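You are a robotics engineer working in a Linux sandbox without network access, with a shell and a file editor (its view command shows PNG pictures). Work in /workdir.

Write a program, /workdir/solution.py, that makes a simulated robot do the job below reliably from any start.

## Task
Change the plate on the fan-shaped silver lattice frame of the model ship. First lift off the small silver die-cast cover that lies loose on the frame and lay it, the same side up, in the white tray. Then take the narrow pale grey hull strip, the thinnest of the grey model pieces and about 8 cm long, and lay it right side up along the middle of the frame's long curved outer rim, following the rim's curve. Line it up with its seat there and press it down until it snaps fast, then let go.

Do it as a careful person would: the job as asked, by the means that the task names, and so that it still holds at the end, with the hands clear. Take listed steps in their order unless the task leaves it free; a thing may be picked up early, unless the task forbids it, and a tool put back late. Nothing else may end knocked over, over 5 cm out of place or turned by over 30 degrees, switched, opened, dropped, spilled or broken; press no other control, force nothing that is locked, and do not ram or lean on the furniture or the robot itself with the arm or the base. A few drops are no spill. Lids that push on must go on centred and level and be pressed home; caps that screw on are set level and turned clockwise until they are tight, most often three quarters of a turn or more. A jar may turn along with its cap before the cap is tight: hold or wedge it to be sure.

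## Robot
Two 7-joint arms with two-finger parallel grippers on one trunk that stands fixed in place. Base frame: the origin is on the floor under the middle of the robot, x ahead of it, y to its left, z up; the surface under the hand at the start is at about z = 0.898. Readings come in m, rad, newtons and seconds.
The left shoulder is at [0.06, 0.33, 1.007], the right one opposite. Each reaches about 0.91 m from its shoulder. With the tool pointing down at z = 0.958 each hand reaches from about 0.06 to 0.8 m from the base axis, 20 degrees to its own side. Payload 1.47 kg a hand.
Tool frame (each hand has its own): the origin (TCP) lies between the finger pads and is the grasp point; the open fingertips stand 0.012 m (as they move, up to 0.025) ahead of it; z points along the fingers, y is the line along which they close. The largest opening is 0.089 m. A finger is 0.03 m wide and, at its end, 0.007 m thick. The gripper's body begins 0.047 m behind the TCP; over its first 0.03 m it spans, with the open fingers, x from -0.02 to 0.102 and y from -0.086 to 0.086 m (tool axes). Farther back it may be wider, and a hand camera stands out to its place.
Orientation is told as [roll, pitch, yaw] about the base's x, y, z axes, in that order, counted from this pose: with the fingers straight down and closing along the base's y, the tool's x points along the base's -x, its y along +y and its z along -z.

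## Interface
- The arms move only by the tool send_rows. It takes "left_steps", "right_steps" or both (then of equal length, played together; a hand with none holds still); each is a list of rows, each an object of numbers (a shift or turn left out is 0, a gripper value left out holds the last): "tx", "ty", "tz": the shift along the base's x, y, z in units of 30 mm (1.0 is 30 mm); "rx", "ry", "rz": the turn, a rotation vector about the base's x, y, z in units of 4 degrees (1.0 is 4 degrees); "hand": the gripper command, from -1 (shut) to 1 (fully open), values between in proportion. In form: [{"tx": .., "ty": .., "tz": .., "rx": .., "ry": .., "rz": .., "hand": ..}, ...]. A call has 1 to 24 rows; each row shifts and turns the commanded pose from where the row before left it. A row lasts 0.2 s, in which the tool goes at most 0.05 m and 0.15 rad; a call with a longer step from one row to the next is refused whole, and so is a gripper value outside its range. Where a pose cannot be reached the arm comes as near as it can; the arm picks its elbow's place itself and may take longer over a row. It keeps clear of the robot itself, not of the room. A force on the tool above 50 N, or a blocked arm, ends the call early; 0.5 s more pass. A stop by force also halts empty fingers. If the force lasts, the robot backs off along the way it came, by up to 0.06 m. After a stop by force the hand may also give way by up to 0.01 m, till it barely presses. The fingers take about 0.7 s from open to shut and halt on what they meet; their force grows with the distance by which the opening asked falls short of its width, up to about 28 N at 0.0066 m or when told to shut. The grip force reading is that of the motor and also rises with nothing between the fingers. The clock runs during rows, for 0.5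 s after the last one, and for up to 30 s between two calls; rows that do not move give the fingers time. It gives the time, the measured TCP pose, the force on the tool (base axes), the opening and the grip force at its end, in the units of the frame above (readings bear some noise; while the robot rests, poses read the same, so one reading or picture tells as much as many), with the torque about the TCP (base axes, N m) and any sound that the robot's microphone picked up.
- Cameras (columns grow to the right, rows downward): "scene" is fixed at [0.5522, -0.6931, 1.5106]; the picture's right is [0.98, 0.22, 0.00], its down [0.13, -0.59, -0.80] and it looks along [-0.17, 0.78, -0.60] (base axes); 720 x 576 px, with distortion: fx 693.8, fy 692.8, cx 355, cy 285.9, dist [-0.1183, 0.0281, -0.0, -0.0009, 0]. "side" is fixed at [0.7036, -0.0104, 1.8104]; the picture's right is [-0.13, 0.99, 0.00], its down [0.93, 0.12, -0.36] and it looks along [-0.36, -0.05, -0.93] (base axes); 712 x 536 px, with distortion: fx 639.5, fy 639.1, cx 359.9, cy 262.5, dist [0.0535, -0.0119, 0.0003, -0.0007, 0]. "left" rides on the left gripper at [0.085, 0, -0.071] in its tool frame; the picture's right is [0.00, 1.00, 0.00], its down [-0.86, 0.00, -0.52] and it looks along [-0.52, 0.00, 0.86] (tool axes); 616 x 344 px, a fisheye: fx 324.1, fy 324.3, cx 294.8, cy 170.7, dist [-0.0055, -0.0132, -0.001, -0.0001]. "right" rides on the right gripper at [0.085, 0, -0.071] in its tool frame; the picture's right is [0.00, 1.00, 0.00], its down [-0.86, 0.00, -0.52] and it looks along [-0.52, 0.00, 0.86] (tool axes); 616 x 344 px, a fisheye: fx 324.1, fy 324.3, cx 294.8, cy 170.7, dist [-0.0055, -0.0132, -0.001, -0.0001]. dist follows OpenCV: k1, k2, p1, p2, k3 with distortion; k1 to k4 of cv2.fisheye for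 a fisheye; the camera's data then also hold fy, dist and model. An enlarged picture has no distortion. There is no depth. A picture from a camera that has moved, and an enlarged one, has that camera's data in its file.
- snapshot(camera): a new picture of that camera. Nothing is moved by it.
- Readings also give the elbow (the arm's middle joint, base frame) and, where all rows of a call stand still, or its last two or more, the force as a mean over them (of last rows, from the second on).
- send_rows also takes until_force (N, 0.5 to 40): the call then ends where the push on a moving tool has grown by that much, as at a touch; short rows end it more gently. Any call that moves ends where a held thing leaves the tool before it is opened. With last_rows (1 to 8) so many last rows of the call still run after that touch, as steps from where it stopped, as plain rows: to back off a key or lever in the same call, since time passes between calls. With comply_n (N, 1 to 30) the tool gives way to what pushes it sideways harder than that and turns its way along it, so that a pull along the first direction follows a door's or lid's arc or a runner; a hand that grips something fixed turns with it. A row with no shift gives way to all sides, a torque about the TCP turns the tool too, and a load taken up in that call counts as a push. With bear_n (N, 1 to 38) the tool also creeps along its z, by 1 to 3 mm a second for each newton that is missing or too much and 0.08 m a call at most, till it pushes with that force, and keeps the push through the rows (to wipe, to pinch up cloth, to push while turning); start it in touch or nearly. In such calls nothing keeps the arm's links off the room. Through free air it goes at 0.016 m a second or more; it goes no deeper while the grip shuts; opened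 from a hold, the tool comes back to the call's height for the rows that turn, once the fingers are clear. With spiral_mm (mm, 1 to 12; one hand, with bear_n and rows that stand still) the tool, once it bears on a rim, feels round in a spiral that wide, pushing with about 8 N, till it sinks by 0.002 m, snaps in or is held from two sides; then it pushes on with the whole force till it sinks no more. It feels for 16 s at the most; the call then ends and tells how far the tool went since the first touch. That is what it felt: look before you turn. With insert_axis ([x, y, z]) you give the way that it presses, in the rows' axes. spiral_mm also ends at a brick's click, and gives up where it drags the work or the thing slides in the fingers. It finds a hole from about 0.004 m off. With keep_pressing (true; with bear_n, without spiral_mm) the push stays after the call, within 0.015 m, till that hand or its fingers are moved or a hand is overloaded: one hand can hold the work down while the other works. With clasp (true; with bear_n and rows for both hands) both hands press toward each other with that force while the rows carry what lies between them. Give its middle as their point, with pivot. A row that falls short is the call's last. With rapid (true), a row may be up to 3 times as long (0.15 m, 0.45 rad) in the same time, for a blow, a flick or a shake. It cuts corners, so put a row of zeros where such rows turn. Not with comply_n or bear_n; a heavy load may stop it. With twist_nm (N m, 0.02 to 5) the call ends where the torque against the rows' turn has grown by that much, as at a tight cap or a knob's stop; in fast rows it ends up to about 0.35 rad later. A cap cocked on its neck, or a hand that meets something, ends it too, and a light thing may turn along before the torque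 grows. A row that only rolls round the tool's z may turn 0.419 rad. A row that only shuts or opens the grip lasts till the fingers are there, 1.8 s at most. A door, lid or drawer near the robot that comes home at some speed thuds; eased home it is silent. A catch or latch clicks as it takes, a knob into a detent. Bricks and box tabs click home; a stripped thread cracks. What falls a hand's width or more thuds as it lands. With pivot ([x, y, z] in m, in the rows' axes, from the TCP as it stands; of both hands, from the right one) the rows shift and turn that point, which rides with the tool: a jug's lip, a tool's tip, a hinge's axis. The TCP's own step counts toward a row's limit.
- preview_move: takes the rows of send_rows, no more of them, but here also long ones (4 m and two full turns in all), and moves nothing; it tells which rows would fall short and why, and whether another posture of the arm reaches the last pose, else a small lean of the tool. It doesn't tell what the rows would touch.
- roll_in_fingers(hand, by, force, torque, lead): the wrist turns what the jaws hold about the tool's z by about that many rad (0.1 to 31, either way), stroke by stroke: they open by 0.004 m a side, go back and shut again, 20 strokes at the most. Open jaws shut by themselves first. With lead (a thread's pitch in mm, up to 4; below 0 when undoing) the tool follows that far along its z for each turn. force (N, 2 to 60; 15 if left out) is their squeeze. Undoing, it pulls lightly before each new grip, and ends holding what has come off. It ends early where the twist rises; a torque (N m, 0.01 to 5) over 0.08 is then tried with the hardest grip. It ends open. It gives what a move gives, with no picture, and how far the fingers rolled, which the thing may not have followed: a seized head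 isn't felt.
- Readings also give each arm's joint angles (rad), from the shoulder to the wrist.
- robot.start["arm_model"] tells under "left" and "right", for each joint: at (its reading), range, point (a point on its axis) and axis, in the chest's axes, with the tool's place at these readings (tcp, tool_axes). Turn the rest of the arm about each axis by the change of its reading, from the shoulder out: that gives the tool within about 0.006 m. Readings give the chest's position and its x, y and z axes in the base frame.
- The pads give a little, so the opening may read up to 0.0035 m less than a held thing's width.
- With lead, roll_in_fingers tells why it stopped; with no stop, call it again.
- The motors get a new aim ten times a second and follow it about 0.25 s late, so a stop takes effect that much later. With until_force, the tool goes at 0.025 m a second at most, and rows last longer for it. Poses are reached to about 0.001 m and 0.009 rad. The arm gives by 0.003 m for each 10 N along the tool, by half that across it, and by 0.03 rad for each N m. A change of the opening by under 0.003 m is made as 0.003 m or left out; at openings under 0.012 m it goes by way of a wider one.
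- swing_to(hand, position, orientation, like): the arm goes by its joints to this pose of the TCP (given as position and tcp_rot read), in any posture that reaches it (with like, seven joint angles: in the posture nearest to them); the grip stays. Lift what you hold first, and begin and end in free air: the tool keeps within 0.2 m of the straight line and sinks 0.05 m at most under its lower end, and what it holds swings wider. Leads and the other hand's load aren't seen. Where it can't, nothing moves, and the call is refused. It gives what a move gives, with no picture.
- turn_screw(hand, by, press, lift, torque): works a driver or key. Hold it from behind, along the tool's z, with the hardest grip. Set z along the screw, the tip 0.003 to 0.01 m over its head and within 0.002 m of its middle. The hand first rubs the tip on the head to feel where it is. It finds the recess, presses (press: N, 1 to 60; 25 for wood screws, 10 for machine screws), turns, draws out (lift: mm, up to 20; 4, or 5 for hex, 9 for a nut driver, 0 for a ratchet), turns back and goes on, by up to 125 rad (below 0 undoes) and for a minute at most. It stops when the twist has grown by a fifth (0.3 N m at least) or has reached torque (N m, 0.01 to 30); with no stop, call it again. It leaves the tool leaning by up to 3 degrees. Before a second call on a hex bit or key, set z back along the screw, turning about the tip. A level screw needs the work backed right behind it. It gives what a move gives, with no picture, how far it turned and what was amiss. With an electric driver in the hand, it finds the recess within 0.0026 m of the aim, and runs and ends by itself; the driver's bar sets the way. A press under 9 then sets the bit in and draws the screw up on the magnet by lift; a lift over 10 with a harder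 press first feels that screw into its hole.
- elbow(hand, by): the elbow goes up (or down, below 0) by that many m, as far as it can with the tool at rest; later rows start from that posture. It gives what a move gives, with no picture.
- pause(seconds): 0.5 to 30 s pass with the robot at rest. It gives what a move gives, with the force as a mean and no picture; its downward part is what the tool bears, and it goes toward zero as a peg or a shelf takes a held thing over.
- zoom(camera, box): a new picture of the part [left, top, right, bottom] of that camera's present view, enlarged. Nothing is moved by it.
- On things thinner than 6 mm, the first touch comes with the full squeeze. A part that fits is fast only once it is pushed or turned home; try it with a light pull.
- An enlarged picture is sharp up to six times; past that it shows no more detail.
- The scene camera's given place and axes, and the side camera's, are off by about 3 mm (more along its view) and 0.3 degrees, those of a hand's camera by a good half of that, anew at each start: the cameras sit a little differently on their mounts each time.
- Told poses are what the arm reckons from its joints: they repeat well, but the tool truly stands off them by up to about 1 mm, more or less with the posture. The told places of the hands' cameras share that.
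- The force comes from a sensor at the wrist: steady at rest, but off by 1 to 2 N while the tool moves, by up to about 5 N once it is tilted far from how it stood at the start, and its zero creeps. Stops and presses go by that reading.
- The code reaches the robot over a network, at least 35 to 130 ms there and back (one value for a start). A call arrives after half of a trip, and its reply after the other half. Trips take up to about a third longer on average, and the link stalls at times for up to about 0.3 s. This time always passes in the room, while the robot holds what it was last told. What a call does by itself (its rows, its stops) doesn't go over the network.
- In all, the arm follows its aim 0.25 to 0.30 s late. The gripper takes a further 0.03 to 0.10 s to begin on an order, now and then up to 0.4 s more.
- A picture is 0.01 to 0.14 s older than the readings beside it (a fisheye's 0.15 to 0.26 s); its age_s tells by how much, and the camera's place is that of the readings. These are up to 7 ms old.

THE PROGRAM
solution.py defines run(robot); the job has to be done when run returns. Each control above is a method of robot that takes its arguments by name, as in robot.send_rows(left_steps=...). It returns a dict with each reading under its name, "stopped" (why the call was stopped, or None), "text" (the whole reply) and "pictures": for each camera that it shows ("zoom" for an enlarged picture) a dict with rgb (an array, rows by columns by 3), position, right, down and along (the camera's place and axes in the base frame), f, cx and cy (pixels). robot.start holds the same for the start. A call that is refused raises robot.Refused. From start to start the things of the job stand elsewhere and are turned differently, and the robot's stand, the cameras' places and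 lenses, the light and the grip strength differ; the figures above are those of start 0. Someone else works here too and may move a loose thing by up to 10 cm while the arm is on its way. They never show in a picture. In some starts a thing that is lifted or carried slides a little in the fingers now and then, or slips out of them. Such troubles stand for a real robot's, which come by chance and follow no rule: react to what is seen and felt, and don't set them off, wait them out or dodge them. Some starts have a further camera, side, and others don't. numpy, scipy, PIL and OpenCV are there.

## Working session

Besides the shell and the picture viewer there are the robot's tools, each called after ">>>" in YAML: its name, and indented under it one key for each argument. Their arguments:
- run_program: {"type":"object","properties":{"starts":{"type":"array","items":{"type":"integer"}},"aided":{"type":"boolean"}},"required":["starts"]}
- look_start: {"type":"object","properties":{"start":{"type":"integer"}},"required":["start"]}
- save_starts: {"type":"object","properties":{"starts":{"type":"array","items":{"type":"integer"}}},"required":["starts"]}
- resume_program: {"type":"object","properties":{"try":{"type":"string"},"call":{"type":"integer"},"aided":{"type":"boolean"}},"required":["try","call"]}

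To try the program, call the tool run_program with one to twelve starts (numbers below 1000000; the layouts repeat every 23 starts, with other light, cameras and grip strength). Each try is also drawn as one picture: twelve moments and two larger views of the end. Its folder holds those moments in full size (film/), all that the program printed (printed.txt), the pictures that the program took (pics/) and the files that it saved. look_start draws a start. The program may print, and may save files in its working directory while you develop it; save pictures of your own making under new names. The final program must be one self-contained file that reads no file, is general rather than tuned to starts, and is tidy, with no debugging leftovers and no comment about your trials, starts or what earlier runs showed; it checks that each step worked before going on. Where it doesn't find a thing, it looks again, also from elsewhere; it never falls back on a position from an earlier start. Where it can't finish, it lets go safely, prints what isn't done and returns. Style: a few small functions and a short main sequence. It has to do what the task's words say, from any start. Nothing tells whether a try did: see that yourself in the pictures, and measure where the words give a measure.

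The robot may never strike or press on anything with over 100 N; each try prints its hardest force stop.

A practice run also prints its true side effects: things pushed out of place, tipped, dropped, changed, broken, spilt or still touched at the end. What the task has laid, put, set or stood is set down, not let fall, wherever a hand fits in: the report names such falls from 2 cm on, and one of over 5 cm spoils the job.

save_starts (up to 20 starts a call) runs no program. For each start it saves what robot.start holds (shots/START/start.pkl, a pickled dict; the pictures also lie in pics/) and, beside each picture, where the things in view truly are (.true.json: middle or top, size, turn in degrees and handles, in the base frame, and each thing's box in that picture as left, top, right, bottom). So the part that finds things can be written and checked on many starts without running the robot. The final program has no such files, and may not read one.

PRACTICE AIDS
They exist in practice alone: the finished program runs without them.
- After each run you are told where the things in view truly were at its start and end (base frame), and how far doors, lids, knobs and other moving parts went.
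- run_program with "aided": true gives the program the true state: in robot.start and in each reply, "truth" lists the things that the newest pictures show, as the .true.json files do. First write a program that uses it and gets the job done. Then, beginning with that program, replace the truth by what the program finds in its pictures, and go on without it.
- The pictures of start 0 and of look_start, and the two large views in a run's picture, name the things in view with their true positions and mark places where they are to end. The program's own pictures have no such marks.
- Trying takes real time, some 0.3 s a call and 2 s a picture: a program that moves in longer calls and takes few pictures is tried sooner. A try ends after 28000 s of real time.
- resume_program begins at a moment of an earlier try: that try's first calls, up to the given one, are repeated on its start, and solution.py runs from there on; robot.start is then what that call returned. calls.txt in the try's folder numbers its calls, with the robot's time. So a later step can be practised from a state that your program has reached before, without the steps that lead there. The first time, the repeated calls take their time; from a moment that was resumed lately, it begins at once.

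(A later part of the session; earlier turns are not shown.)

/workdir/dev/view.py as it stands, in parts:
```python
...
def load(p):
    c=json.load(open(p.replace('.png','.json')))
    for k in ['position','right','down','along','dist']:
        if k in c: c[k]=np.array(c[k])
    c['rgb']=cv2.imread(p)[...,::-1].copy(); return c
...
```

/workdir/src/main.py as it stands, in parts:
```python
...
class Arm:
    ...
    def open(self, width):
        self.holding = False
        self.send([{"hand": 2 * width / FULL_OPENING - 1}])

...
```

```bash
cd /workdir; cat src/a_vision.py
```

```text
"""Moves the die-cast cover from the ship frame into the tray, then snaps the hull strip onto the rim.

Lengths are in metres and angles in radians, except for the outlines, which are in millimetres.
A pose is a 4 x 4 matrix in the base frame; the origin of each thing lies on its top face.
"""
import cv2
import numpy as np
from scipy.ndimage import gaussian_filter1d, map_coordinates, maximum_filter
from scipy.spatial.transform import Rotation

MM = 0.001
TABLE_Z = 0.898
WORK_CENTRE, WORK_RADIUS = (0.5, 0.0), 0.45
LOOKOUTS = (0.4, 0.05), (0.55, -0.1), (0.4, 0.25), (0.3, -0.15)      # where a hand goes to search from
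FULL_OPENING = 0.0887
FINGER_LENGTH = 0.025        # from the TCP to the tips of nearly shut fingers
CARRY_Z = TABLE_Z + 0.044    # the TCP's height at which the held strip clears the frame and its screws
OVER_TRAY_Z = TABLE_Z + 0.061    # and that at which the held cover clears the tray's walls
COVER_WIDTH, STRIP_WIDTH = 25.3 * MM, 9.7 * MM      # as the fingers read them
UPRIGHT_REACH = 0.675        # from the shoulder, with the fingers straight down


# ---------------------------------------------------------------- poses

def shifted(x=0.0, y=0.0, z=0.0):
    pose = np.eye(4)
    pose[:3, 3] = x, y, z
    return pose


def turned(rotation_vector):
    pose = np.eye(4)
    pose[:3, :3] = Rotation.from_rotvec(rotation_vector).as_matrix()
    return pose


def pose_at(position, yaw=0.0):
    return shifted(*position) @ turned((0, 0, yaw))


def at_height(pose, z):
    return shifted(z=z - pose[2, 3]) @ pose


def yaw_of(pose):
    return np.arctan2(pose[1, 0], pose[0, 0])


def wrap(angle, around=0.0):
    return (angle - around + np.pi) % (2 * np.pi) - np.pi + around


def distance(a, b):
    """The horizontal distance between two poses."""
    return np.linalg.norm(a[:2, 3] - b[:2, 3])


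def level(pose):
    return pose_at(pose[:3, 3], yaw_of(pose))


QUARTER_TURN, HALF_TURN = turned((0, 0, np.pi / 2)), turned((0, 0, np.pi))


# ---------------------------------------------------------------- shapes

class Shape:
    """A thing's top face: counter-clockwise polygons, and points with outward normals along their edges.

    All in millimetres: its height over the table, the cell size at which it is searched for,
    the spacing of the points, and the width of its edges.
    """

    def __init__(self, name, polygons, height, cell, spacing, edge):
        self.name, self.height, self.cell, self.edge = name, height * MM, cell * MM, edge * MM
        polygons = [np.array(p, np.float32) for p in polygons]
        edges = []
        for polygon in polygons:
            for a, b in zip(polygon, np.roll(polygon, -1, axis=0)):
                count = max(1, round(np.linalg.norm(b - a) / spacing))
                normal = np.array([b[1] - a[1], a[0] - b[0]]) / np.linalg.norm(b - a)
                for share in (np.arange(count) + 0.5) / count:
                    point = a + share * (b - a)
                    outside = tuple(map(float, point + 3 * normal))
                    if all(cv2.pointPolygonTest(p, outside, True) < -2.5 for p in polygons if p is not polygon):
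                        edges.append([*point * MM, 0, *normal, 0])
        self.points, self.normals = np.hsplit(np.array(edges), 2)
        self.polygons = [p * MM for p in polygons]


RADII = 114.4, 169.1, 224.0, 278.8       # of the frame's arcs


def bar(a, b, width):
    side = np.array([b[1] - a[1], a[0] - b[0]]) / np.linalg.norm(b - a) * width / 2
    return [a + side, b + side, b - side, a - side]


def lattice():
    """The frame's spokes and arcs; the origin is the middle of the outer rim, x points outward."""
    def node(radius, degrees):
        return radius * np.array([np.cos(np.radians(degrees)), np.sin(np.radians(degrees))]) - (RADII[-1], 0)

    spokes = [bar(node(RADII[0], a), node(RADII[-1], a), 7.5) for a in range(-30, 31, 15)]
    return spokes + [bar(node(r, a), node(r, a + 10), width)
                     for r, width in zip(RADII, (6.4, 6.5, 6.8, 6.9)) for a in range(-30, 30, 10)]


FRAME = Shape("frame", lattice(), height=9, cell=3, spacing=3, edge=1)
TRAY = Shape("tray", [[(60, -72), (60, 72), (52, 80), (-52, 80), (-60, 72), (-60, -72), (-52, -80), (52, -80)]],
             height=22, cell=4, spacing=4, edge=4)
COVER = Shape("cover", [[(-12.5, -40), (6.5, -38), (12.5, -20), (12.5, 20), (6.5, 38), (-12.5, 40)]],
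              height=16, cell=1.5, spacing=1.5, edge=2.5)
STRIP = Shape("strip", [[(3.7, -40.25), (3.43, -30.6), (3.18, -22.6), (2.95, -12.7), (2.83, -2.7), (2.76, 7.2),
                         (2.64, 17.2), (2.49, 25.1), (2.29, 33.85), (-5.54, 31.65), (-5.87, 26.1), (-6.2, 21.1),
                         (-6.53, 15.2), (-6.72, 9.2), (-6.8, 3.2), (-6.8, -2.7), (-6.69, -8.7), (-6.39, -14.7),
                         (-5.93, -19.7), (-5.26, -24.6), (-4.51, -29.6), (-3.73, -34.6)]],
              height=3.3, cell=1.5, spacing=0.7, edge=1)
UPTURNED = Shape("strip", [STRIP.polygons[0][::-1] * (1, -1) / MM], height=2.5, cell=1.5, spacing=0.7, edge=1)
MIDDLE = shifted(x=-2 * MM)              # from the strip's origin to halfway between its long edges
GRIP_SPOTS = np.arange(-24, 25, 3) * MM  # along the strip
HOLES = Shape("seat", [[(1.7 * np.cos(a), y - 1.7 * np.sin(a)) for a in np.radians(range(0, 360, 15))]
                       for y in (-15, 15)], height=11, cell=0.3, spacing=1, edge=0.4)
SEAT = shifted(-2.5 * MM, 1.9 * MM, 1.5 * MM)       # from the frame to the middle between the holes for the pegs


# ---------------------------------------------------------------- seeing

def project(picture, points):
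    """The pixels (column, row) at which points of the base frame appear."""
    rays = (points - picture["position"]) @ np.array([picture[k] for k in ("right", "down", "along")]).T
    a, b = np.moveaxis(rays[..., :2] / np.maximum(rays[..., 2:], 1e-6), -1, 0)
    k, r2 = picture.get("dist"), a * a + b * b
    if picture.get("model") == "fisheye":
        angle = np.arctan(np.sqrt(r2))
        scale = angle * np.polyval([*k[::-1], 1], angle ** 2) / np.sqrt(r2 + 1e-18)
        a, b = a * scale, b * scale
    elif k is not None:
        scale = np.polyval([k[4], k[1], k[0], 1], np.minimum(r2, 2))
        a, b = (a * scale + 2 * k[2] * a * b + k[3] * (r2 + 2 * a * a),
                b * scale + 2 * k[3] * a * b + k[2] * (r2 + 2 * b * b))
    return np.stack([picture["cx"] + picture["f"] * a, picture["cy"] + picture.get("fy", picture["f"]) * b], -1)


def brightness(picture, points):
    """The grey values at which points of the base frame appear; NaN outside the picture."""
    if "grey" not in picture:
        picture["grey"] = picture["rgb"].mean(axis=2)
    pixels = project(picture, points)
    return map_coordinates(picture["grey"], [pixels[..., 1], pixels[..., 0]], order=1, cval=np.nan)


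def strip_views(picture):
    """Two ways of seeing the strip, each with the score that it must reach.

    On the bare table it is simply bright; among the frame's bars only its greenish tint tells it apart.
    """
    rgb = cv2.GaussianBlur(np.float32(picture["rgb"]), (0, 0), 1)
    tint, grey = rgb @ np.float32((-0.58, 1, -0.42)), rgb.mean(axis=2)
    tint = (tint - grey * np.median(tint / (grey + 5))) * (rgb.max(axis=2) < 250)
    return (picture, 0.75), ({**picture, "grey": np.clip(20 + 10 * tint, 0, 150)}, 0.55)


def edge_offsets(picture, points, normals, reach, blur):
    """How far along each normal the picture turns from bright to dark, and where it does so clearly."""
    steps = np.linspace(-reach, reach, 41)
    step, row = steps[1] - steps[0], np.arange(len(points))
    profiles = brightness(picture, points[:, None] + steps[:, None] * normals[:, None])
    seen, profiles = np.isfinite(profiles).all(axis=1), np.nan_to_num(profiles)
    slopes = -gaussian_filter1d(profiles, max(1.2, blur / step), axis=1, order=1, mode="nearest")
    peak = slopes[:, 1:-1].argmax(axis=1) + 1
    before, at, after = (slopes[row, peak + i] for i in (-1, 0, 1))
    offsets = steps[peak] + step * np.clip(0.5 * (before - after) / (before - 2 * at + after - 1e-9), -1, 1)
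    inner, outer = (profiles[row, np.clip(peak + i, 0, 40)] for i in (-8, 8))
    return offsets, seen & (inner - outer > 4 + 0.1 * inner), seen


def fit(picture, shape, guess, reach, lift=0.01 * MM, tilt=1e-4):
    """Fits the shape's outline to the picture's edges within reach of a guessed pose.

    lift and tilt tell how unsure the guess's height and slope are. Returns the pose and the share
    of the outline in view that lies on edges.
    """
    pose, moved = guess.copy(), np.zeros(6)
    prior = np.diag(1 / np.array([0.05, 0.05, lift, tilt, tilt, 1.0]) ** 2)
    pixel = np.linalg.norm(guess[:3, 3] - picture["position"]) / picture["f"]
    finest = max(shape.edge, 2.5 * pixel)
    for span in np.geomspace(max(reach, finest), finest, 7):
        arms, normals, up = shape.points @ pose[:3, :3].T, shape.normals @ pose[:3, :3].T, pose[:3, 2]
        offsets, clear, seen = edge_offsets(picture, arms + pose[:3, 3], normals, span, 0.7 * pixel)
        rays = arms + pose[:3, 3] - picture["position"]
        gains = normals - np.outer((normals * rays).sum(axis=1) / (rays @ up), up)
        jacobian, change = np.hstack([gains, np.cross(arms, gains)]), np.zeros(6)
        for tolerance in np.geomspace(span, span / 7, 8):
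            weights = clear / (1 + ((offsets - jacobian @ change) / tolerance) ** 2) / (0.5 * span) ** 2
            change = np.linalg.solve(jacobian.T * weights @ jacobian + prior,
                                     jacobian.T @ (weights * offsets) - prior @ moved)
        moved += change
        pose[:3, 3] += change[:3]
        pose[:3, :3] = Rotation.from_rotvec(change[3:]).as_matrix() @ pose[:3, :3]
    on_edge = clear & (np.abs(offsets - jacobian @ change) < 0.3 * finest)
    return pose, on_edge.sum() / max(seen.sum(), 0.5 * len(seen))


def top_view(picture, z, centre, radius, cell):
    """A level grid of points round centre, and the grey values there; what is out of view counts as dark."""
    axis = np.arange(-radius, radius, cell)
    grid = np.stack(np.broadcast_arrays(centre[0] + axis, centre[1] + axis[:, None], z), axis=-1)
    view = brightness(picture, grid)
    return grid, np.float32(np.nan_to_num(view, nan=np.nanpercentile(picture["grey"], 25)))


def best_matches(grid, shape, match):
    """Tries the shape's silhouette at all turns; match scores it at all places. Returns four poses with scores."""
    top, top_yaw = np.zeros((2, *grid.shape[:2]))
    for yaw in np.radians(np.arange(0, 360, 4)):
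        corners = [p @ turned((0, 0, yaw))[:2, :2].T / shape.cell for p in shape.polygons]
        low = np.floor(np.vstack(corners).min(axis=0)).astype(int) - 4
        size = np.ceil(np.vstack(corners).max(axis=0)).astype(int) + 5 - low
        silhouette = np.zeros(4 * size[::-1], np.uint8)
        for polygon in corners:
            cv2.fillPoly(silhouette, [np.round(4 * (polygon - low) + 1.5).astype(np.int32)], 255)
        scores = match(np.float32(cv2.resize(silhouette, tuple(size), interpolation=cv2.INTER_AREA)))
        scores = cv2.warpAffine(scores, np.c_[np.eye(2), -low], top.shape)
        top_yaw[scores > top], top = yaw, np.maximum(top, scores)
    peaks = np.argwhere((top == maximum_filter(top, 11)) & (top > 0.3))
    peaks = sorted(map(tuple, peaks), key=lambda peak: -top[peak])[:4]
    return [(pose_at(grid[peak], top_yaw[peak]), top[peak]) for peak in peaks]


def candidates(picture, shape, centre=WORK_CENTRE, radius=WORK_RADIUS, tilt=0.005):
    """Yields likely poses of a bright shape that lies on the table, each with a score from 0 to 1."""
    grid, view = top_view(picture, TABLE_Z + shape.height, centre, radius, shape.cell)
    view += 3 * (np.indices(view.shape).sum(axis=0) % 2)        # keeps blank areas from matching
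    for guess, likeness in best_matches(grid, shape, lambda s: cv2.matchTemplate(view, s, cv2.TM_CCOEFF_NORMED)):
        pose, share = best(fit(picture, shape, start, 3 * shape.cell, lift=3 * MM, tilt=tilt)
                           for start in (guess, guess @ HALF_TURN))
        yield pose, share * likeness ** 0.5


def best(scored):
    """The pose with the highest score, and that score."""
    return max(scored, key=lambda pair: pair[1], default=(None, 0.0))


def morph(image, operation, size):
    return cv2.morphologyEx(image, operation, cv2.getStructuringElement(cv2.MORPH_ELLIPSE, (size, size)))


def inside_tray(tray, points):
    """How far points lie inside the tray's outline."""
    return (TRAY.polygons[0].max(axis=0) - np.abs((points - tray[:3, 3]) @ tray[:3, :2])).min(axis=-1)


def find_cover(picture, tray, place):
    """The cover's pose near a place, or None.

    Outside the tray it is a bright patch wider than the frame's bars; inside, only its dark outline shows.
    """
    grid, view = top_view(picture, TABLE_Z + COVER.height, place[:2, 3], 0.17, COVER.cell)
    view, depth = np.log(view + 10), inside_tray(tray, grid)
    dark = np.percentile(view, 25)
    patches = morph(np.where(depth < -2 * MM, view, dark), cv2.MORPH_OPEN, 7)
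    edges = (morph(patches, cv2.MORPH_GRADIENT, 3) / 0.3 * (depth < -4 * MM)
             + morph(cv2.GaussianBlur(view, (0, 0), 0.6), cv2.MORPH_BLACKHAT, 5) / 0.05 * (depth > 11 * MM))
    edges = morph(np.minimum(edges, 1) ** 2, cv2.MORPH_DILATE, 3)
    not_cover = np.maximum(edges, (patches < dark + 0.25) & (depth < -4 * MM))

    def match(silhouette):
        body = np.float32(silhouette > 127)
        rim, core = body - morph(body, cv2.MORPH_ERODE, 3), morph(body, cv2.MORPH_ERODE, 9)
        return (cv2.matchTemplate(edges, rim / rim.sum(), cv2.TM_CCORR)
                - cv2.matchTemplate(not_cover, core / core.sum(), cv2.TM_CCORR))

    pose, score = best((pose, score - 20 * distance(pose, place) ** 2)
                       for pose, score in best_matches(grid, COVER, match))
    return pose if score > 0.5 else None
```

```bash
cd /workdir; cat src/b_arm.py; cat build.sh; cat dev/tail.py; cat dev/ed.py; cat dev/lg.sh; cat dev/rounds.py
```

```text
# ---------------------------------------------------------------- the robot

class Unfinished(Exception):
    """The job can't be carried on."""


class Missed(Exception):
    """The fingers don't have the thing, or no longer have it."""


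class Arm:
    """One arm. Its pose is the TCP's, counted from the fingers pointing down and closing along y."""

    def __init__(self, robot, side, pictures):
        self.robot, self.side, self.pictures, self.reply = robot, side, pictures, robot.start
        self.sign = 1 if side == "left" else -1
        self.mid_yaw = 2.4 * self.sign
        self.shoulder = np.add(robot.start["chest position"], robot.start["arm_model"][side]["point"][0])
        self.heard, self.holding, self.taken_at = "", False, None

    @property
    def pose(self):
        pose = pose_at(self.reply[f"{self.side}_position"])
        pose[:3, :3] = Rotation.from_euler("xyz", self.reply[f"{self.side}_tcp_rot"]).as_matrix()
        return pose

    @property
    def z(self):
        return self.pose[2, 3]

    @property
    def tips(self):
        return (self.pose @ shifted(z=-FINGER_LENGTH))[:3, 3]

    @property
    def opening(self):
        return self.reply[f"{self.side}_opening"]

    @property
    def snapped(self):
        """Whether a snap was heard, and no pop of the part coming off again after it."""
        return self.heard.rfind("snap") > self.heard.rfind("pop")

    def stretch(self, pose):
        return np.linalg.norm(pose[:2, 3] - self.shoulder[:2])

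    def grip_pose(self, pose, turn=0.0):
        """The upright pose that grips a thing across its width and leaves the wrist room for a later turn."""
        def effort(yaw):
            yaw = wrap(yaw, self.mid_yaw)
            strain = max(abs(yaw - self.mid_yaw), abs(wrap(yaw + turn - self.mid_yaw)))
            return abs(yaw - wrap(yaw_of(self.pose), self.mid_yaw)) + 10 * (strain > 2.8)
        return pose_at(pose[:3, 3], min(yaw_of(pose) + np.pi / 2, yaw_of(pose) - np.pi / 2, key=effort))

    def leaning(self, pose):
        """Tips an upright pose about the fingertips, as far as the arm needs in order to reach it."""
        outward = np.append(pose[:2, 3] - self.shoulder[:2], 0) / self.stretch(pose)
        lean = np.clip((self.stretch(pose) - UPRIGHT_REACH) / 0.24, 0, 0.45)
        tips = pose @ shifted(z=-FINGER_LENGTH) @ turned(lean * np.cross(outward, (0, 0, 1)) @ pose[:3, :3])
        return shifted(z=40 * MM * lean) @ tips @ shifted(z=FINGER_LENGTH)

    def send(self, rows, **options):
        self.pictures.clear()
        rows = [{key: float(value) for key, value in row.items()} for row in rows]
        self.reply = self.robot.send_rows(**{f"{self.side}_steps": rows}, **options)
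        self.heard += str(self.reply.get("heard", ""))
        stopped = self.reply["stopped"]
        if self.holding and (self.reply[f"{self.side}_grip_force"] < 4 or "left the tool" in str(stopped)):
            raise Missed
        return stopped

    def open(self, width):
        self.holding = False
        self.send([{"hand": 2 * width / FULL_OPENING - 1}])

    def grip(self, width, squeeze):
        """Shuts on a thing of this width. From here on, any move raises Missed if it isn't in the fingers."""
        self.open(width - squeeze)
        if abs(self.opening - width) > 2 * MM:
            raise Missed
        self.holding, self.taken_at = True, self.pose

    def follow(self, poses, **options):
        """Goes through these poses, with one row for each, unless it is stopped."""
        rows = []
        for a, b in zip([self.pose, *poses], poses):
            turn = Rotation.from_matrix(b[:3, :3] @ a[:3, :3].T).as_rotvec(degrees=True)
            rows.append(dict(zip(("tx", "ty", "tz", "rx", "ry", "rz"), [*(b - a)[:3, 3] / 0.03, *turn / 4])))
        for first in range(0, len(rows), 24):
            if self.send(rows[first:first + 24], **options):
                return

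    def move(self, target, step=40 * MM):
        """Goes straight to a pose, turning the wrist within its range."""
        ends = self.pose, target
        yaws = [wrap(yaw_of(end), self.mid_yaw) for end in ends]
        leans = [Rotation.from_matrix((end @ turned((0, 0, -yaw)))[:3, :3]).as_rotvec()
                 for end, yaw in zip(ends, yaws)]
        places = [end[:3, 3] for end in ends]
        angle = abs(yaws[1] - yaws[0]) + np.linalg.norm(leans[1] - leans[0])
        count = 2 + int(max(np.linalg.norm(places[1] - places[0]) / step, angle / 0.14))
        path = zip(*(np.linspace(*pair, count)[1:] for pair in (places, leans, yaws)))
        self.follow([shifted(*place) @ turned(lean) @ turned((0, 0, yaw)) for place, lean, yaw in path])

    def rise(self, z, step=40 * MM):
        """Goes straight up to this height; after a press, the first move only takes the load off."""
        for _ in range(3):
            if self.z < z - 1.5 * MM:
                self.move(at_height(self.pose, z), step)

    def hover(self, pose, height):
        """Goes to where the hand's camera looks at an upright pose's place, the TCP this far over the table."""
        self.rise(TABLE_Z + 0.07)
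        low = self.leaning(at_height(pose, TABLE_Z + FINGER_LENGTH))
        self.move(low @ shifted(z=height - FINGER_LENGTH))

    def touch_down(self, tips_z=TABLE_Z - 10 * MM):
        """Sinks till it meets something, twice over to be sure, at most till the fingertips are at tips_z."""
        last = np.inf
        while last - self.z > 0.7 * MM and self.z > tips_z + FINGER_LENGTH + 0.7 * MM:
            last, drop = self.z, min(self.z - FINGER_LENGTH - tips_z, 24 * MM)
            count = int(np.ceil(0.99 * drop / MM))
            self.send([{"tz": -drop / count / 0.03}] * count, until_force=2.5)

    def let_go(self):
        """Opens the fingers a little and draws them straight up."""
        self.open(self.opening + 9 * MM)
        self.rise(self.z + 15 * MM, 5 * MM)
        self.rise(TABLE_Z + 0.085)

    def set_down(self, hand):
        """Carries what it holds to over this pose of the hand, and sets it down there."""
        self.rise(self.taken_at[2, 3] + 19 * MM, 4 * MM)
        self.move(at_height(hand, self.z), 20 * MM)
        self.touch_down()
        self.let_go()

    def park(self):
        """Goes out of the way, first setting down anything that it still holds."""
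        if self.holding:
            self.holding = False
            self.touch_down()
            self.let_go()
        home = pose_at((0.33, 0.45 * self.sign, TABLE_Z + 0.27))
        if distance(self.pose, home) > 0.01:
            self.rise(TABLE_Z + 0.15)
            self.move(home)


class Bench:
    """The two arms and the cameras, and the ways of finding things with them."""

    def __init__(self, robot):
        self.robot, self.pictures = robot, dict(robot.start["pictures"])
        self.cameras = list(self.pictures)
        self.arms = [Arm(robot, side, self.pictures) for side in ("left", "right")]

    def look(self, camera):
        """The camera's present picture; it is taken anew after any move."""
        if camera not in self.pictures:
            self.pictures[camera] = self.robot.snapshot(camera=camera)["pictures"][camera]
        return self.pictures[camera]

    def zoom(self, camera, pose):
        """An enlarged picture of the 12 cm round a place."""
        view = self.look(camera)
        half = min(0.062 * view["f"] / np.linalg.norm(pose[:3, 3] - view["position"]), 130) * np.array([1, 0.5])
        centre = np.clip(project(view, pose[:3, 3]), half, view["rgb"].shape[1::-1] - half)
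        box = [int(edge) for edge in (*centre - half, *centre + half)]
        return self.robot.zoom(camera=camera, box=box)["pictures"]["zoom"]

    def nearer_arm(self, *poses):
        """The arm that best reaches all of these poses; the other one is moved out of its way."""
        near, far = sorted(self.arms, key=lambda arm: max(map(arm.stretch, poses)))
        far.park()
        return near

    def confirm(self, camera, shape, pose):
        """A known pose as this camera now shows it, and whether it does show the shape there."""
        seen, share = fit(self.look(camera), shape, pose, 20 * MM, lift=4 * MM, tilt=0.005)
        return (seen, True) if share > 0.5 else (pose, False)

    def search(self, shape):
        """The shape's pose from the camera that shows it best, or None."""
        pose, score = best(found for camera in self.cameras for found in candidates(self.look(camera), shape))
        return level(pose) if score > 0.65 else None

    def locate(self, shape, search=None):
        """Searches for the shape, if need be again with the arms out of the way and from other places."""
        search, places = search or (lambda: self.search(shape)), [None, *LOOKOUTS]
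        while (pose := search()) is None:
            if not places:
                raise Unfinished(f"the {shape.name} is nowhere to be seen")
            for arm in self.arms:
                arm.park()
            if place := places.pop(0):
                view = pose_at((*place, TABLE_Z + 0.22))
                self.nearer_arm(view).move(view)
        return pose
#!/bin/sh
cd /workdir
cat src/a_vision.py src/b_arm.py src/c_task.py > src/main.py
if [ "$1" = final ]; then cp src/main.py solution.py; else cat src/main.py dev/tail.py $1 > solution.py; fi
python3 -m py_compile solution.py && wc -l solution.py


# ======================================================== dev logging
import sys as _sys
def _fmt(p):
    return 'None' if p is None else '(%.1f %.1f %.1f | %.2f %.2f %.2f)' % (*(p[:3,3]*1000), *Rotation.from_matrix(p[:3,:3]).as_euler('xyz',degrees=True))
_N=[0]; _SEEN={}
class _Spy:
    def __init__(s, r): s.r=r; s.start=r.start; s.Refused=r.Refused; s.tr(r.start)
    def tr(s, r):
        for t in r.get('truth', []):
            if t['name'] in ('narrow hull strip','die-cast hull cover','metal ship frame','parts tray'):
                v=(t.get('centre',t.get('top')),t.get('yaw'),t.get('tilt'))
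                if t['name']=='parts tray': v=(v[0][:2],v[1])
                if _SEEN.get(t['name'])!=v: _SEEN[t['name']]=v; print('      TRUE',t['name'],v)
    def __getattr__(s, name):
        def call(**kw):
            r=getattr(s.r,name)(**kw); _N[0]+=1
            who=[f.f_code.co_name for f in (_sys._getframe(i) for i in range(1,4))]
            if name=='send_rows':
                side='left' if 'left_steps' in kw else 'right'
                o={k:v for k,v in kw.items() if not k.endswith('_steps')}
                print('%3d %5.1f %s %s n=%d %s p=%s rot=%s F=%s op=%.1f g=%.0f %s %s'%(_N[0],r['clock'],side[0].upper(),'<'.join(who[1:]),len(kw[side+'_steps']),o or '',
                    np.round(np.array(r[side+'_position'])*1000,1).tolist(),np.round(np.degrees(r[side+'_tcp_rot']),1).tolist(),r[side+'_contact_force'],r[side+'_opening']*1000,r[side+'_grip_force'],
                    ('STOP '+r['stopped'].split('): ')[-1][:(14 if 'changed by as much' in r['stopped'] else 120)]) if r['stopped'] else '',{k:v for k,v in r.items() if 'heard' in k or 'went' in k or 'short' in k} or ''))
            else: print('%3d %s %s'%(_N[0],name,kw))
            s.tr(r)
            return r
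        return call
_fit,_cand,_run=fit,candidates,run
def fit(picture, shape, guess, *a, **k):
    r=_fit(picture, shape, guess, *a, **k)
    if _sys._getframe(1).f_code.co_name not in ('<genexpr>','<listcomp>'): print('      fit',shape.name,_fmt(guess),'->',_fmt(r[0]),'%.2f'%r[1])
    return r
def candidates(picture, shape, *a, **k):
    r=list(_cand(picture, shape, *a, **k)); q=sorted(r,key=lambda p:-p[1])
    Z=bool(k)
    if q and (Z or q[0][1]>0.4): print('      find'+('Z' if Z else '')+('g' if picture.get('grey',np.zeros(1)).dtype==np.float32 else ''),'UPT' if shape is UPTURNED else shape.name,_fmt(q[0][0]),' '.join('%.2f'%s for p,s in q[:2]))
    return r
_find_cover,_bm=find_cover,best_matches
def best_matches(grid,shape,match):
    r=_bm(grid,shape,match); _SEEN['bm']=r; return r
def find_cover(*a):
    r=_find_cover(*a); print('      find_cover',_fmt(r),['%.2f@%.0f,%.0f'%(s,*(p[:2,3]*1000)) for p,s in _SEEN['bm'][:3]]); return r
def run(robot):
    import io, contextlib, traceback
    buf=io.StringIO()
    try:
        with contextlib.redirect_stdout(buf): _run(_Spy(robot))
    finally:
        open('log.txt','w').write(buf.getvalue())
        for l in buf.getvalue().splitlines():
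            if l.startswith('Not done'): print(l)
        print('slips',buf.getvalue().count('left the tool'))
import re
def sub(s,old,new):
    assert s.count(old)==1,(s.count(old),old); return s.replace(old,new)
def fn(s,name,new):
    m=re.search(r'^def %s\(.*?(?=^def |^# ---|^class |\Z)'%name,s,re.S|re.M); return s[:m.start()]+(new.strip('\n')+'\n\n\n' if new else '')+s[m.end():]
a=open('/workdir/src/a_vision.py').read(); b=open('/workdir/src/b_arm.py').read(); c=open('/workdir/src/c_task.py').read()
def save():
    for n,s in (('a_vision',a),('b_arm',b),('c_task',c)): open('/workdir/src/%s.py'%n,'w').write(s.rstrip('\n')+'\n')
#!/bin/sh
# compact log
sed -e 's/send<//' -e 's/  */ /g' -e 's/die-cast hull //; s/narrow hull //; s/metal ship //; s/parts //' -e "s/{'until_force': 2.5}//" -e 's/the force on t//' -e 's/, /,/g' runs/$1/log.txt | cut -c1-220
import re,sys
for run in sys.argv[1:]:
    T='';out=[];t0=None
    for l in open(f'/workdir/runs/{run}/log.txt'):
        m=re.match(r'\s*TRUE narrow hull strip \(\[(.*?)\], (.*?), (.*?)\)',l)
        if m: p=eval(m[1]); T='(%d,%d,%d|%d,%s)'%(p[0]*1000,p[1]*1000,p[2]*1000-898,float(m[2]),m[3]); continue
        m=re.match(r'\s*(\d+) +([\d.]+) ([LR]) (\S+) .*p=(\[.*?\]) rot=(\[.*?\]).* op=([\d.]+) g=(\d+)(.*)',l)
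        if not m:
            if 'Not done' in l: out.append(l.strip())
            continue
        n,op,g,rest=int(m[1]),float(m[7]),int(m[8]),m[9]; rot=eval(m[6]); p=eval(m[5])
        if 'open' in m[4] and 4<op<12 and (g>=4 or p[2]<940): out.append('\n%d %s%s %s z%.0f op%.1f%s'%(n,m[3],'P' if abs(rot[1])>30 else '',T,p[2]-923,op,'' if g>=4 else ' EMPTY')); t0=float(m[2])
        elif 'open' in m[4] and t0: out.append('%.0fs'%(float(m[2])-t0)); t0=None
        if 'left the tool' in rest: out.append('LOST')
        elif 'STOP' in rest and 'touch_down' not in m[4]: out.append('STOP@%d'%n)
        if 'heard' in rest: out.append(re.search(r"'heard': '(.*?)'",rest)[1])
        if 'drag' in m[4]: out.append('drag')
        if abs(p[2]-929)<1.5 and op>14 and op<26 and 'follow' in m[4] and abs(rot[1])<2: out.append('brush')
    print(run,' '.join(out),'\nend',T)
```

```bash
cd /workdir; python3 dev/rounds.py 063_start27
```

```text
063_start27 brush brush 
33 R (395,140,1|96,178) z-0 op9.2 10s 
46 LP (364,-73,10|112,177) z4 op7.9 LOST 9s brush brush 
69 L (393,254,1|119,0) z0 op9.5 LOST 8s 
93 R (441,-70,9|-140,13) z8 op8.8 LOST 6s 
113 R (396,136,1|-86,178) z-0 op9.2 12s 
127 LP (366,-71,10|113,166) z4 op7.9 LOST 7s 
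149 R (403,178,1|92,178) z-1 op9.2 LOST 5s 
169 R (401,125,1|105,0) z-1 op9.5 LOST 5s 
189 R (401,88,1|76,178) z-1 op9.2 LOST 6s 
210 R (364,-50,8|112,168) z-1 op9.5 12s 
230 R (403,180,1|91,178) z-1 op8.8 10s 
243 LP (367,-73,9|117,166) z4 op7.9 8s 
264 L (394,251,1|93,0) z1 op8.8 4s 
287 L (401,253,1|89,178) z1 op6.8 2s 
308 L (398,253,1|90,178) z2 op6.8 EMPTY LOST 1s 
329 L (398,252,1|92,178) z1 op8.8 10s 
341 LP (386,225,1|98,178) z4 op6.5 EMPTY 1s 
367 R (386,225,1|98,178) z-1 op9.2 11s 
380 LP (365,-74,10|113,177) z4 op7.9 LOST 6s 
402 R (400,86,1|91,178) z-1 op9.2 10s 
415 LP (364,-73,10|113,166) z4 op8.5 12s 
436 R (401,168,1|-95,0) z-0 op9.5 LOST 5s 
456 R (415,108,1|-97,0) z-1 op9.5 12s snap 
end (477,-163,11|-91,0)
```

```bash
cd /workdir; sh dev/lg.sh 063_start27 | awk '/^ ?2[2-9][0-9] /{f=1} /^ ?27[5-9] /{f=0} f' | head -120
```

```text
220 snapshot {'camera': 'right'}
 find strip (408.1 171.5 901.8 | -0.01 0.01 -0.95) 0.95 0.38
 findg strip (408.2 171.5 901.4 | -0.01 0.01 -1.07) 0.85 0.29
 find strip (401.7 177.5 902.0 | -0.02 -0.00 -0.45) 0.91 0.22
 findg strip (401.4 177.8 903.0 | -0.05 -0.01 -0.52) 0.88 0.18
 find strip (406.1 182.2 901.7 | 0.01 0.00 -0.72) 0.72 0.27
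 findg strip (406.1 181.8 901.3 | 0.01 0.00 -0.87) 0.77 0.06
221 zoom {'camera': 'left','box': [47,118,135,161]}
 findZ strip (402.9 177.9 901.4 | 0.21 0.20 -0.31) 0.59 0.15
 findZ UPT (403.9 172.0 899.9 | -0.69 6.15 0.91) 0.84 0.13
222 856.9 R open n=1 p=[403.3,192.1,983.5] rot=[0.2,0.0,-89.9] F=[0.7,0.2,0.3] op=23.6 g=0 
223 858.0 R follow n=1 p=[404.0,172.2,955.3] rot=[-0.4,-0.1,-89.4] F=[0.6,-0.3,0.5] op=23.6 g=0 
224 snapshot {'camera': 'right'}
225 zoom {'camera': 'right','box': [161,120,421,250]}
 findZ strip (406.4 180.9 900.6 | 0.24 1.04 -0.74) 0.68 0.00
 findZ UPT (406.4 176.9 900.6 | 1.06 1.65 1.16) 0.89 0.00
 fit frame (481.3 -160.9 903.6 | 0.00 0.00 -1.37) -> (481.3 -160.9 903.6 | 0.00 0.00 -1.37) 0.00
226 859.8 R follow n=2 p=[404.1,177.3,943.0] rot=[0.2,0.1,-88.7] F=[0.6,0.1,0.5] op=23.6 g=0 
227 865.1 R touch_down n=24  p=[404.6,177.4,922.3] rot=[0.2,0.1,-88.7] F=[1.0,0.4,0.6] op=23.6 g=0 STOP  
228 866.4 R touch_down n=10  p=[404.6,177.3,922.3] rot=[0.2,0.1,-88.7] F=[0.7,0.1,0.8] op=23.6 g=0 STOP  
229 867.3 R pick_strip n=1 p=[404.7,177.3,922.3] rot=[0.2,0.1,-88.7] F=[0.6,0.2,2.3] op=23.6 g=0 
230 868.6 R open n=1 p=[404.2,177.0,922.2] rot=[0.1,0.1,-88.7] F=[0.2,0.0,3.0] op=8.8 g=19 
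 TRUE strip ([0.405,0.179,0.899],93.0,178)
231 870.3 R follow n=5 p=[404.6,176.9,940.8] rot=[0.1,0.1,-88.7] F=[0.9,0.3,-0.1] op=8.8 g=18 
 TRUE strip ([0.406,0.179,0.917],93.0,178)
232 873.7 R follow n=13 p=[365.6,-76.3,940.8] rot=[0.1,0.2,-68.7] F=[1.0,0.1,0.0] op=6.5 g=18 
 TRUE strip ([0.367,-0.073,0.917],117.0,174)
233 876.7 R touch_down n=24  p=[365.3,-76.4,932.6] rot=[0.0,0.2,-68.7] F=[0.3,-0.1,1.2] op=6.5 g=18 STOP  
 TRUE strip ([0.366,-0.073,0.909],117.0,174)
234 877.8 R touch_down n=20  p=[365.6,-76.3,932.6] rot=[0.0,0.2,-68.7] F=[0.7,0.0,0.5] op=6.5 g=18 STOP  
 TRUE strip ([0.367,-0.073,0.909],117.0,174)
235 878.9 R open n=1 p=[365.6,-76.3,932.5] rot=[0.0,0.2,-68.7] F=[0.8,0.2,0.3] op=16.0 g=0 
 TRUE strip ([0.367,-0.073,0.907],117.0,166)
236 880.4 R follow n=4 p=[365.6,-76.2,947.4] rot=[0.0,0.2,-68.7] F=[0.8,0.1,-0.2] op=16.0 g=0 
237 881.4 R follow n=1 p=[365.0,-76.1,983.6] rot=[0.1,0.2,-68.7] F=[1.1,0.0,0.2] op=16.0 g=0 
238 882.6 R follow n=2 p=[365.3,-76.1,1048.0] rot=[0.1,0.2,-68.7] F=[0.9,0.4,0.3] op=16.0 g=0 
239 885.0 R follow n=10 p=[338.5,-366.2,1141.1] rot=[-0.2,-0.4,-15.2] F=[0.1,0.7,-0.2] op=16.0 g=0 
240 886.5 L open n=1 p=[330.3,449.9,1167.6] rot=[-0.3,-0.2,0.0] F=[0.3,0.2,-0.7] op=19.6 g=0 
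241 892.1 L follow n=23 p=[351.2,-39.9,981.5] rot=[0.2,65.9,111.6] F=[-1.7,1.1,1.8] op=19.6 g=0 
242 894.1 L follow n=7 p=[351.6,-40.2,926.8] rot=[0.3,66.1,111.3] F=[-1.4,1.1,1.3] op=19.6 g=0 
243 895.4 L open n=1 p=[350.6,-40.3,926.9] rot=[0.1,66.1,111.1] F=[-1.8,1.3,1.5] op=7.9 g=23 
 TRUE strip ([0.364,-0.074,0.907],116.0,167)
244 896.7 L follow n=3 p=[351.7,-40.1,936.8] rot=[0.0,66.1,111.1] F=[-1.3,1.2,1.3] op=7.9 g=22 
 TRUE strip ([0.366,-0.074,0.917],116.0,167)
245 900.4 L follow n=15 p=[404.4,241.3,936.6] rot=[-0.6,65.7,87.8] F=[-2.5,1.0,0.8] op=7.9 g=15 
 TRUE strip ([0.404,0.205,0.917],92.0,166)
246 902.8 L follow n=24 p=[402.5,210.3,987.1] rot=[0.0,6.8,88.8] F=[-0.1,-0.2,-0.6] op=7.9 g=14 
 TRUE strip ([0.403,0.209,0.945],102.0,107)
247 903.9 L open n=1 p=[402.5,210.6,985.6] rot=[0.0,6.8,88.8] F=[0.1,-0.2,-0.7] op=17.3 g=0 
 TRUE strip ([0.394,0.251,0.899],93.0,0)
248 905.1 L follow n=3 p=[402.3,210.5,1001.1] rot=[0.0,6.8,88.8] F=[-0.2,-0.1,-0.7] op=17.3 g=0 
249 snapshot {'camera': 'scene'}
 find frame (481.3 -160.9 903.6 | -0.07 0.12 -1.37) 0.86 0.61
250 snapshot {'camera': 'left'}
251 snapshot {'camera': 'right'}
 find frame (480.7 -162.0 908.5 | 0.25 0.18 -1.14) 0.88 0.60
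 find strip (395.7 239.1 901.6 | -0.01 -0.01 -176.91) 0.96 0.38
 findg strip (395.6 239.4 901.3 | 0.02 -0.00 -176.18) 0.88 0.28
 find strip (393.6 246.0 901.9 | 0.00 -0.00 -177.17) 0.82 0.31
 findg strip (393.6 245.8 902.1 | 0.01 -0.00 -177.15) 0.82 0.07
252 zoom {'camera': 'scene','box': [356,209,422,242]}
 findZ strip (396.3 240.2 900.1 | 0.70 -0.65 -177.00) 0.93 0.00
 findZ UPT (396.1 243.5 900.2 | 0.44 -0.23 -175.15) 0.73 0.00
253 910.0 R follow n=3 p=[338.5,-366.2,1141.1] rot=[-0.2,-0.4,-15.3] F=[0.8,0.2,0.1] op=16.0 g=0 
254 911.1 L open n=1 p=[402.3,210.4,1000.9] rot=[0.0,6.8,88.8] F=[-0.2,-0.1,-0.8] op=24.5 g=0 
255 912.0 L follow n=2 p=[400.5,216.6,993.7] rot=[0.0,6.4,89.4] F=[-0.2,0.1,-0.8] op=24.5 g=0 
256 snapshot {'camera': 'left'}
257 zoom {'camera': 'left','box': [199,150,399,250]}
 findZ strip (392.9 246.4 902.4 | -0.28 -1.53 -176.75) 0.93 0.00
 findZ UPT (392.7 250.1 901.8 | -0.08 -0.41 -174.89) 0.71 0.00
 fit frame (480.7 -162.0 908.5 | 0.00 0.00 -1.14) -> (480.7 -162.0 908.5 | 0.00 0.00 -1.14) 0.00
258 913.9 L follow n=6 p=[398.2,221.9,985.3] rot=[0.0,6.4,89.9] F=[0.3,-0.1,-0.2] op=24.5 g=0 
259 919.3 L touch_down n=24  p=[398.0,221.9,961.4] rot=[0.1,6.4,89.9] F=[0.5,-0.3,-0.6] op=24.5 g=0 
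260 924.8 L touch_down n=24  p=[397.4,222.3,937.1] rot=[0.1,6.4,89.9] F=[0.0,-0.1,-0.5] op=24.5 g=0 
261 928.5 L touch_down n=24  p=[397.2,222.5,924.3] rot=[-0.1,6.8,89.9] F=[0.3,-0.1,0.1] op=24.5 g=1 STOP  
262 929.9 L touch_down n=12  p=[397.3,222.4,924.4] rot=[-0.1,6.8,89.9] F=[0.4,0.2,0.0] op=24.5 g=0 STOP  
263 931.5 L pick_strip n=1 p=[397.5,222.1,924.3] rot=[-0.1,6.7,89.9] F=[-0.2,1.1,2.0] op=24.5 g=0 
264 932.6 L open n=1 p=[397.8,221.7,924.1] rot=[0.0,6.6,90.4] F=[0.1,0.2,-0.4] op=8.8 g=18 
 TRUE strip ([0.396,0.251,0.899],94.0,0)
265 934.3 L follow n=5 p=[398.2,221.2,941.5] rot=[-0.1,6.7,90.4] F=[0.1,0.0,-0.5] op=8.5 g=18 
 TRUE strip ([0.397,0.252,0.917],92.0,1)
266 936.0 L follow n=23 p=[397.5,215.3,941.4] rot=[0.5,6.8,93.9] F=[0.4,0.2,-0.4] op=7.6 g=0 
 TRUE strip ([0.395,0.253,0.903],88.0,162)
267 937.1 L open n=1 p=[397.5,215.4,942.5] rot=[0.4,6.8,93.9] F=[0.4,0.4,-0.2] op=16.7 g=0 
 TRUE strip ([0.401,0.253,0.899],89.0,178)
268 938.6 L follow n=4 p=[397.4,215.2,957.2] rot=[0.4,6.8,93.9] F=[0.3,0.0,-0.5] op=16.7 g=0 
269 939.5 L follow n=1 p=[397.5,215.1,983.3] rot=[0.4,6.8,93.9] F=[0.4,0.0,-0.6] op=16.7 g=0 
270 941.0 L open n=1 p=[397.5,215.0,983.1] rot=[0.5,6.8,93.9] F=[0.2,-0.1,-0.8] op=88.4 g=0 
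271 941.8 L follow n=1 p=[396.2,215.8,988.7] rot=[0.6,6.3,93.9] F=[0.2,-0.3,-0.5] op=88.4 g=0 
272 snapshot {'camera': 'scene'}
 find frame (481.3 -160.9 903.6 | -0.07 0.12 -1.36) 0.86 0.61
273 snapshot {'camera': 'left'}
274 snapshot {'camera': 'right'}
 find frame (480.7 -162.0 908.5 | 0.25 0.18 -1.14) 0.88 0.60
 find strip (406.3 243.0 902.0 | 0.02 0.02 -3.31) 0.94 0.38
 findg strip (406.3 242.6 901.6 | -0.01 0.01 -4.32) 0.81 0.30
 find strip (403.9 250.9 902.9 | -0.00 -0.00 -2.84) 0.87 0.34
 findg strip (403.9 250.8 903.4 | -0.01 -0.00 -2.86) 0.88 0.06
280 zoom {'camera': 'left','box': [170,158,384,265]}
 findZ strip (403.4 251.7 902.4 | 0.25 -1.03 -2.71) 0.75 0.13
 findZ UPT (403.3 247.8 902.6 | -0.51 1.77 -0.78) 0.93 0.16
 fit frame (480.7 -162.0 908.5 | 0.00 0.00 -1.14) -> (480.7 -162.0 908.5 | 0.00 0.00 -1.14) 0.00
281 950.9 L follow n=5 p=[395.7,230.1,974.0] rot=[0.1,6.2,92.4] F=[0.1,-0.3,-0.5] op=24.5 g=0 
282 956.4 L touch_down n=24  p=[396.1,229.9,950.3] rot=[0.2,6.2,92.4] F=[0.2,-0.5,-0.3] op=24.5 g=0 
283 961.9 L touch_down n=24  p=[396.2,230.2,926.5] rot=[0.2,6.2,92.4] F=[-0.2,-0.1,-0.5] op=24.5 g=0 
284 963.3 L touch_down n=14  p=[395.8,230.4,924.1] rot=[0.1,6.2,92.4] F=[-0.1,-0.3,-0.2] op=24.5 g=0 STOP  
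285 964.5 L touch_down n=11  p=[395.8,230.5,924.1] rot=[0.1,6.2,92.4] F=[-0.2,0.0,-0.3] op=24.5 g=0 STOP  
286 965.4 L pick_strip n=1 p=[395.9,230.4,924.1] rot=[0.1,6.2,92.4] F=[-0.8,0.1,1.7] op=24.5 g=0 
287 966.7 L open n=1 p=[395.4,230.4,924.2] rot=[0.2,6.7,92.4] F=[-0.1,0.4,2.5] op=6.8 g=17 
 TRUE strip ([0.396,0.253,0.899],91.0,179)
288 968.2 L open n=1 p=[395.9,230.8,924.8] rot=[0.4,6.6,92.5] F=[0.4,-0.1,-0.3] op=16.0 g=0 
 TRUE strip ([0.398,0.253,0.899],90.0,178)
289 969.7 L follow n=4 p=[396.0,230.4,938.7] rot=[0.3,6.6,92.5] F=[0.0,0.3,-0.6] op=16.0 g=0 
290 970.7 L follow n=2 p=[395.4,230.5,983.1] rot=[0.3,6.6,92.5] F=[0.4,-0.1,-0.3] op=16.0 g=0 
291 972.2 L open n=1 p=[395.7,230.1,983.1] rot=[0.4,6.6,92.5] F=[0.3,0.1,-0.3] op=88.7 g=0 
292 973.1 L follow n=1 p=[393.6,231.0,995.5] rot=[0.1,5.5,92.5] F=[0.2,-0.2,-0.1] op=88.7 g=0 
293 snapshot {'camera': 'scene'}
 find frame (481.3 -160.9 903.6 | -0.07 0.12 -1.36) 0.86 0.61
294 snapshot {'camera': 'left'}
295 snapshot {'camera': 'right'}
```

```bash
cd /workdir; ls runs/063_start27 | head; sed -n 1,5p runs/063_start27/calls.txt | cut -c1-300; grep -n "^ *24[0-9]\|^ *25[0-9]" runs/063_start27/calls.txt | cut -c1-400
```

```text
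calls.txt
film
film.png
log.txt
pics
printed.txt
solution.py
1 6.5 s send_rows
2 7.4 s send_rows
3 11.3 s send_rows
4 11.4 s snapshot
5 13.7 s send_rows
240:240 380.6 s send_rows
241:241 382.0 s send_rows
242:242 382.9 s send_rows
243:243 384.1 s send_rows
244:244 385.8 s send_rows
245:245 389.2 s send_rows
246:246 390.3 s send_rows
247:247 391.8 s send_rows
248:248 392.7 s send_rows
249:249 394.2 s send_rows
250:250 395.9 s send_rows
251:251 396.0 s snapshot
252:252 396.7 s snapshot
253:253 397.3 s snapshot
254:254 397.8 s snapshot
255:255 401.1 s zoom
256:256 403.4 s send_rows
257:257 404.5 s send_rows
258:258 404.6 s snapshot
259:259 404.8 s zoom
```

```bash
cd /workdir; python3 - <<'E'
import pickle,glob
s=pickle.load(open('shots/27/start.pkl','rb')) if glob.glob('shots/27/start.pkl') else pickle.load(open(glob.glob('shots/*/start.pkl')[0],'rb'))
print(s.keys())
import pprint
pprint.pprint(s['arm_model']['left'])
print(s['left_joint angles'])
E
ls shots; ls dev
```

```text
dict_keys(['stopped', 'text', 'clock', 'left_position', 'left_tcp_rot', 'left_contact_force', 'left_ft_torque', 'left_opening', 'left_grip_force', 'left_joint angles', 'left_elbow', 'right_position', 'right_tcp_rot', 'right_contact_force', 'right_ft_torque', 'right_opening', 'right_grip_force', 'right_joint angles', 'right_elbow', 'chest position', 'chest axes', 'pictures', 'arm_model'])
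{'at': [0.86778, -0.28658, -0.22829, 1.63817, -0.06405, 1.78233, -2.50577],
 'axis': [[0.0, 0.0, -1.0],
          [0.7629, 0.6465, 0.0],
          [0.1828, -0.2157, -0.9592],
          [0.6027, 0.7954, -0.064],
          [-0.7873, 0.5796, -0.2101],
          [0.5931, 0.8051, -0.0015],
          [0.0007, 0.0013, 1.0]],
 'point': [[0.06, 0.33, 0.0],
           [0.06, 0.33, 0.0],
           [0.0064, 0.3932, 0.281],
           [0.0472, 0.3635, 0.2955],
           [0.3068, 0.1787, 0.4431],
           [0.3068, 0.1787, 0.4431],
           [0.3679, 0.1334, 0.3461]],
 'range': [[-3.05433, 3.05433],
           [-2.02458, 2.05949],
           [-3.05433, 3.05433],
           [-0.05236, 3.15905],
           [-3.05433, 3.05433],
           [-1.65806, 3.10669],
           [-3.05433, 3.05433]],
 'slides': [False, False, False, False, False, False, False],
 'tcp': [0.3678, 0.1333, 0.1963],
 'tool_axes': [[-1.0, -0.0009, 0.0007],
               [-0.0009, 1.0, -0.0013],
               [-0.0007, -0.0013, -1.0]]}
[0.867, -0.286, -0.229, 1.639, -0.065, 1.782, -2.506]
0
1
10
11
2
3
4
5
6
7
8
9
base.py
beforeafter.py
cal.pkl
cal2.pkl
calib.py
calib2.py
coverset.py
e1.py
e2.py
e3.py
e4.py
e5.py
e6.py
ed.py
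ev.sh
lg.sh
one.sh
rounds.py
seatstats.py
sights.py
slides.py
sum.py
sum.sh
t_blob.py
t_blob2.py
t_blob3.py
t_blob4.py
t_clutter.py
t_colour.py
t_colour2.py
t_corridor.py
t_cover.py
t_fallen.py
t_fallen2.py
t_fallen3.py
t_green.py
t_green2.py
t_green3.py
t_green4.py
t_holes.py
t_holes2.py
t_holes3.py
t_outline.py
t_search.py
t_trans.py
t_under.py
tail.py
tn.sh
tools.py
view.py
withhome.sh
x_cycle.py
x_deep.py
x_drop.py
x_fallen.py
x_first.py
x_grip.py
x_half.py
x_map.py
x_mount.py
x_prec.py
x_prec2.py
x_press.py
x_ramp.py
x_reach.py
x_tip.py
x_tip2.py
x_tip3.py
x_torque.py
x_trials.py
x_turn.py
```

```bash
cd /workdir; awk '$2>880 && $2<935' runs/063_start27/calls.txt; cat dev/withhome.sh; cat dev/x_mount.py; cat dev/x_reach.py | head -50
```

```text
570 880.4 s send_rows
571 881.4 s send_rows
572 882.6 s send_rows
573 885.0 s send_rows
574 886.5 s send_rows
575 892.1 s send_rows
576 894.1 s send_rows
577 895.4 s send_rows
578 896.7 s send_rows
579 900.4 s send_rows
580 902.8 s send_rows
581 903.9 s send_rows
582 905.1 s send_rows
583 905.2 s snapshot
584 906.4 s snapshot
585 906.9 s snapshot
586 908.7 s zoom
587 910.0 s send_rows
588 911.1 s send_rows
589 912.0 s send_rows
590 912.1 s snapshot
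591 912.2 s zoom
592 913.9 s send_rows
593 919.3 s send_rows
594 924.8 s send_rows
595 928.5 s send_rows
596 929.9 s send_rows
597 931.5 s send_rows
598 932.6 s send_rows
599 934.3 s send_rows
#!/bin/sh
# withhome.sh homeX homeY lastX lastY
cd /workdir; ./build.sh dev/x_mount.py; sed -i "s/home, last, gripped = None, None, True/home, last, gripped = pose_at(($1, $2, 0.9), 0), pose_at(($3, $4, 0.9)), True/" solution.py; grep -c "gripped = pose_at" solution.py

import pickle
def _bench(robot):
    st=pickle.load(open('/workdir/shots/0/start.pkl','rb'))
    s=dict(robot.start); s['arm_model']=st['arm_model']; s['pictures']={k:None for k in ('scene','left','right')}
    robot.start=s
    b=Bench(robot); b.pictures.clear(); return b
def _run(robot):
    bench=_bench(robot)
    try: mount_strip(bench)
    except Unfinished as t: print('Not done',t)
    for arm in bench.arms: arm.park()
    bench.look('scene')

CORNER = shifted(x=15 * MM, z=-FINGER_LENGTH)
def _run(robot):
    bench=Bench(robot); arm=bench.arms[0]; bench.arms[1].park()
    arm.move(pose_at((0.38,0.15,TABLE_Z+0.12),np.pi/2)@turned((0,1.15,0)))
    def prev(target):
        a,b=arm.pose,target
        turn = Rotation.from_matrix(b[:3, :3] @ a[:3, :3].T).as_rotvec(degrees=True)
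        row=dict(zip(("tx", "ty", "tz", "rx", "ry", "rz"), map(float,[*(b - a)[:3, 3] / 0.03/8, *turn / 4/8])))
        return robot.r.preview_move(left_steps=[row]*8)['text']
    for x,y in ((0.23,-0.07),(0.28,-0.05),(0.33,-0.12),(0.33,0.08),(0.43,0.03),(0.43,-0.13),(0.54,0.09),(0.34,-0.01)):
        for off in (0,22,45):
            t=pose_at((x,y,TABLE_Z+0.004),np.radians(90+off))@turned((0,np.radians(66),0))@np.linalg.inv(CORNER)
            print('##',x,y,off,prev(t)[:260].replace('\n',' '))
```

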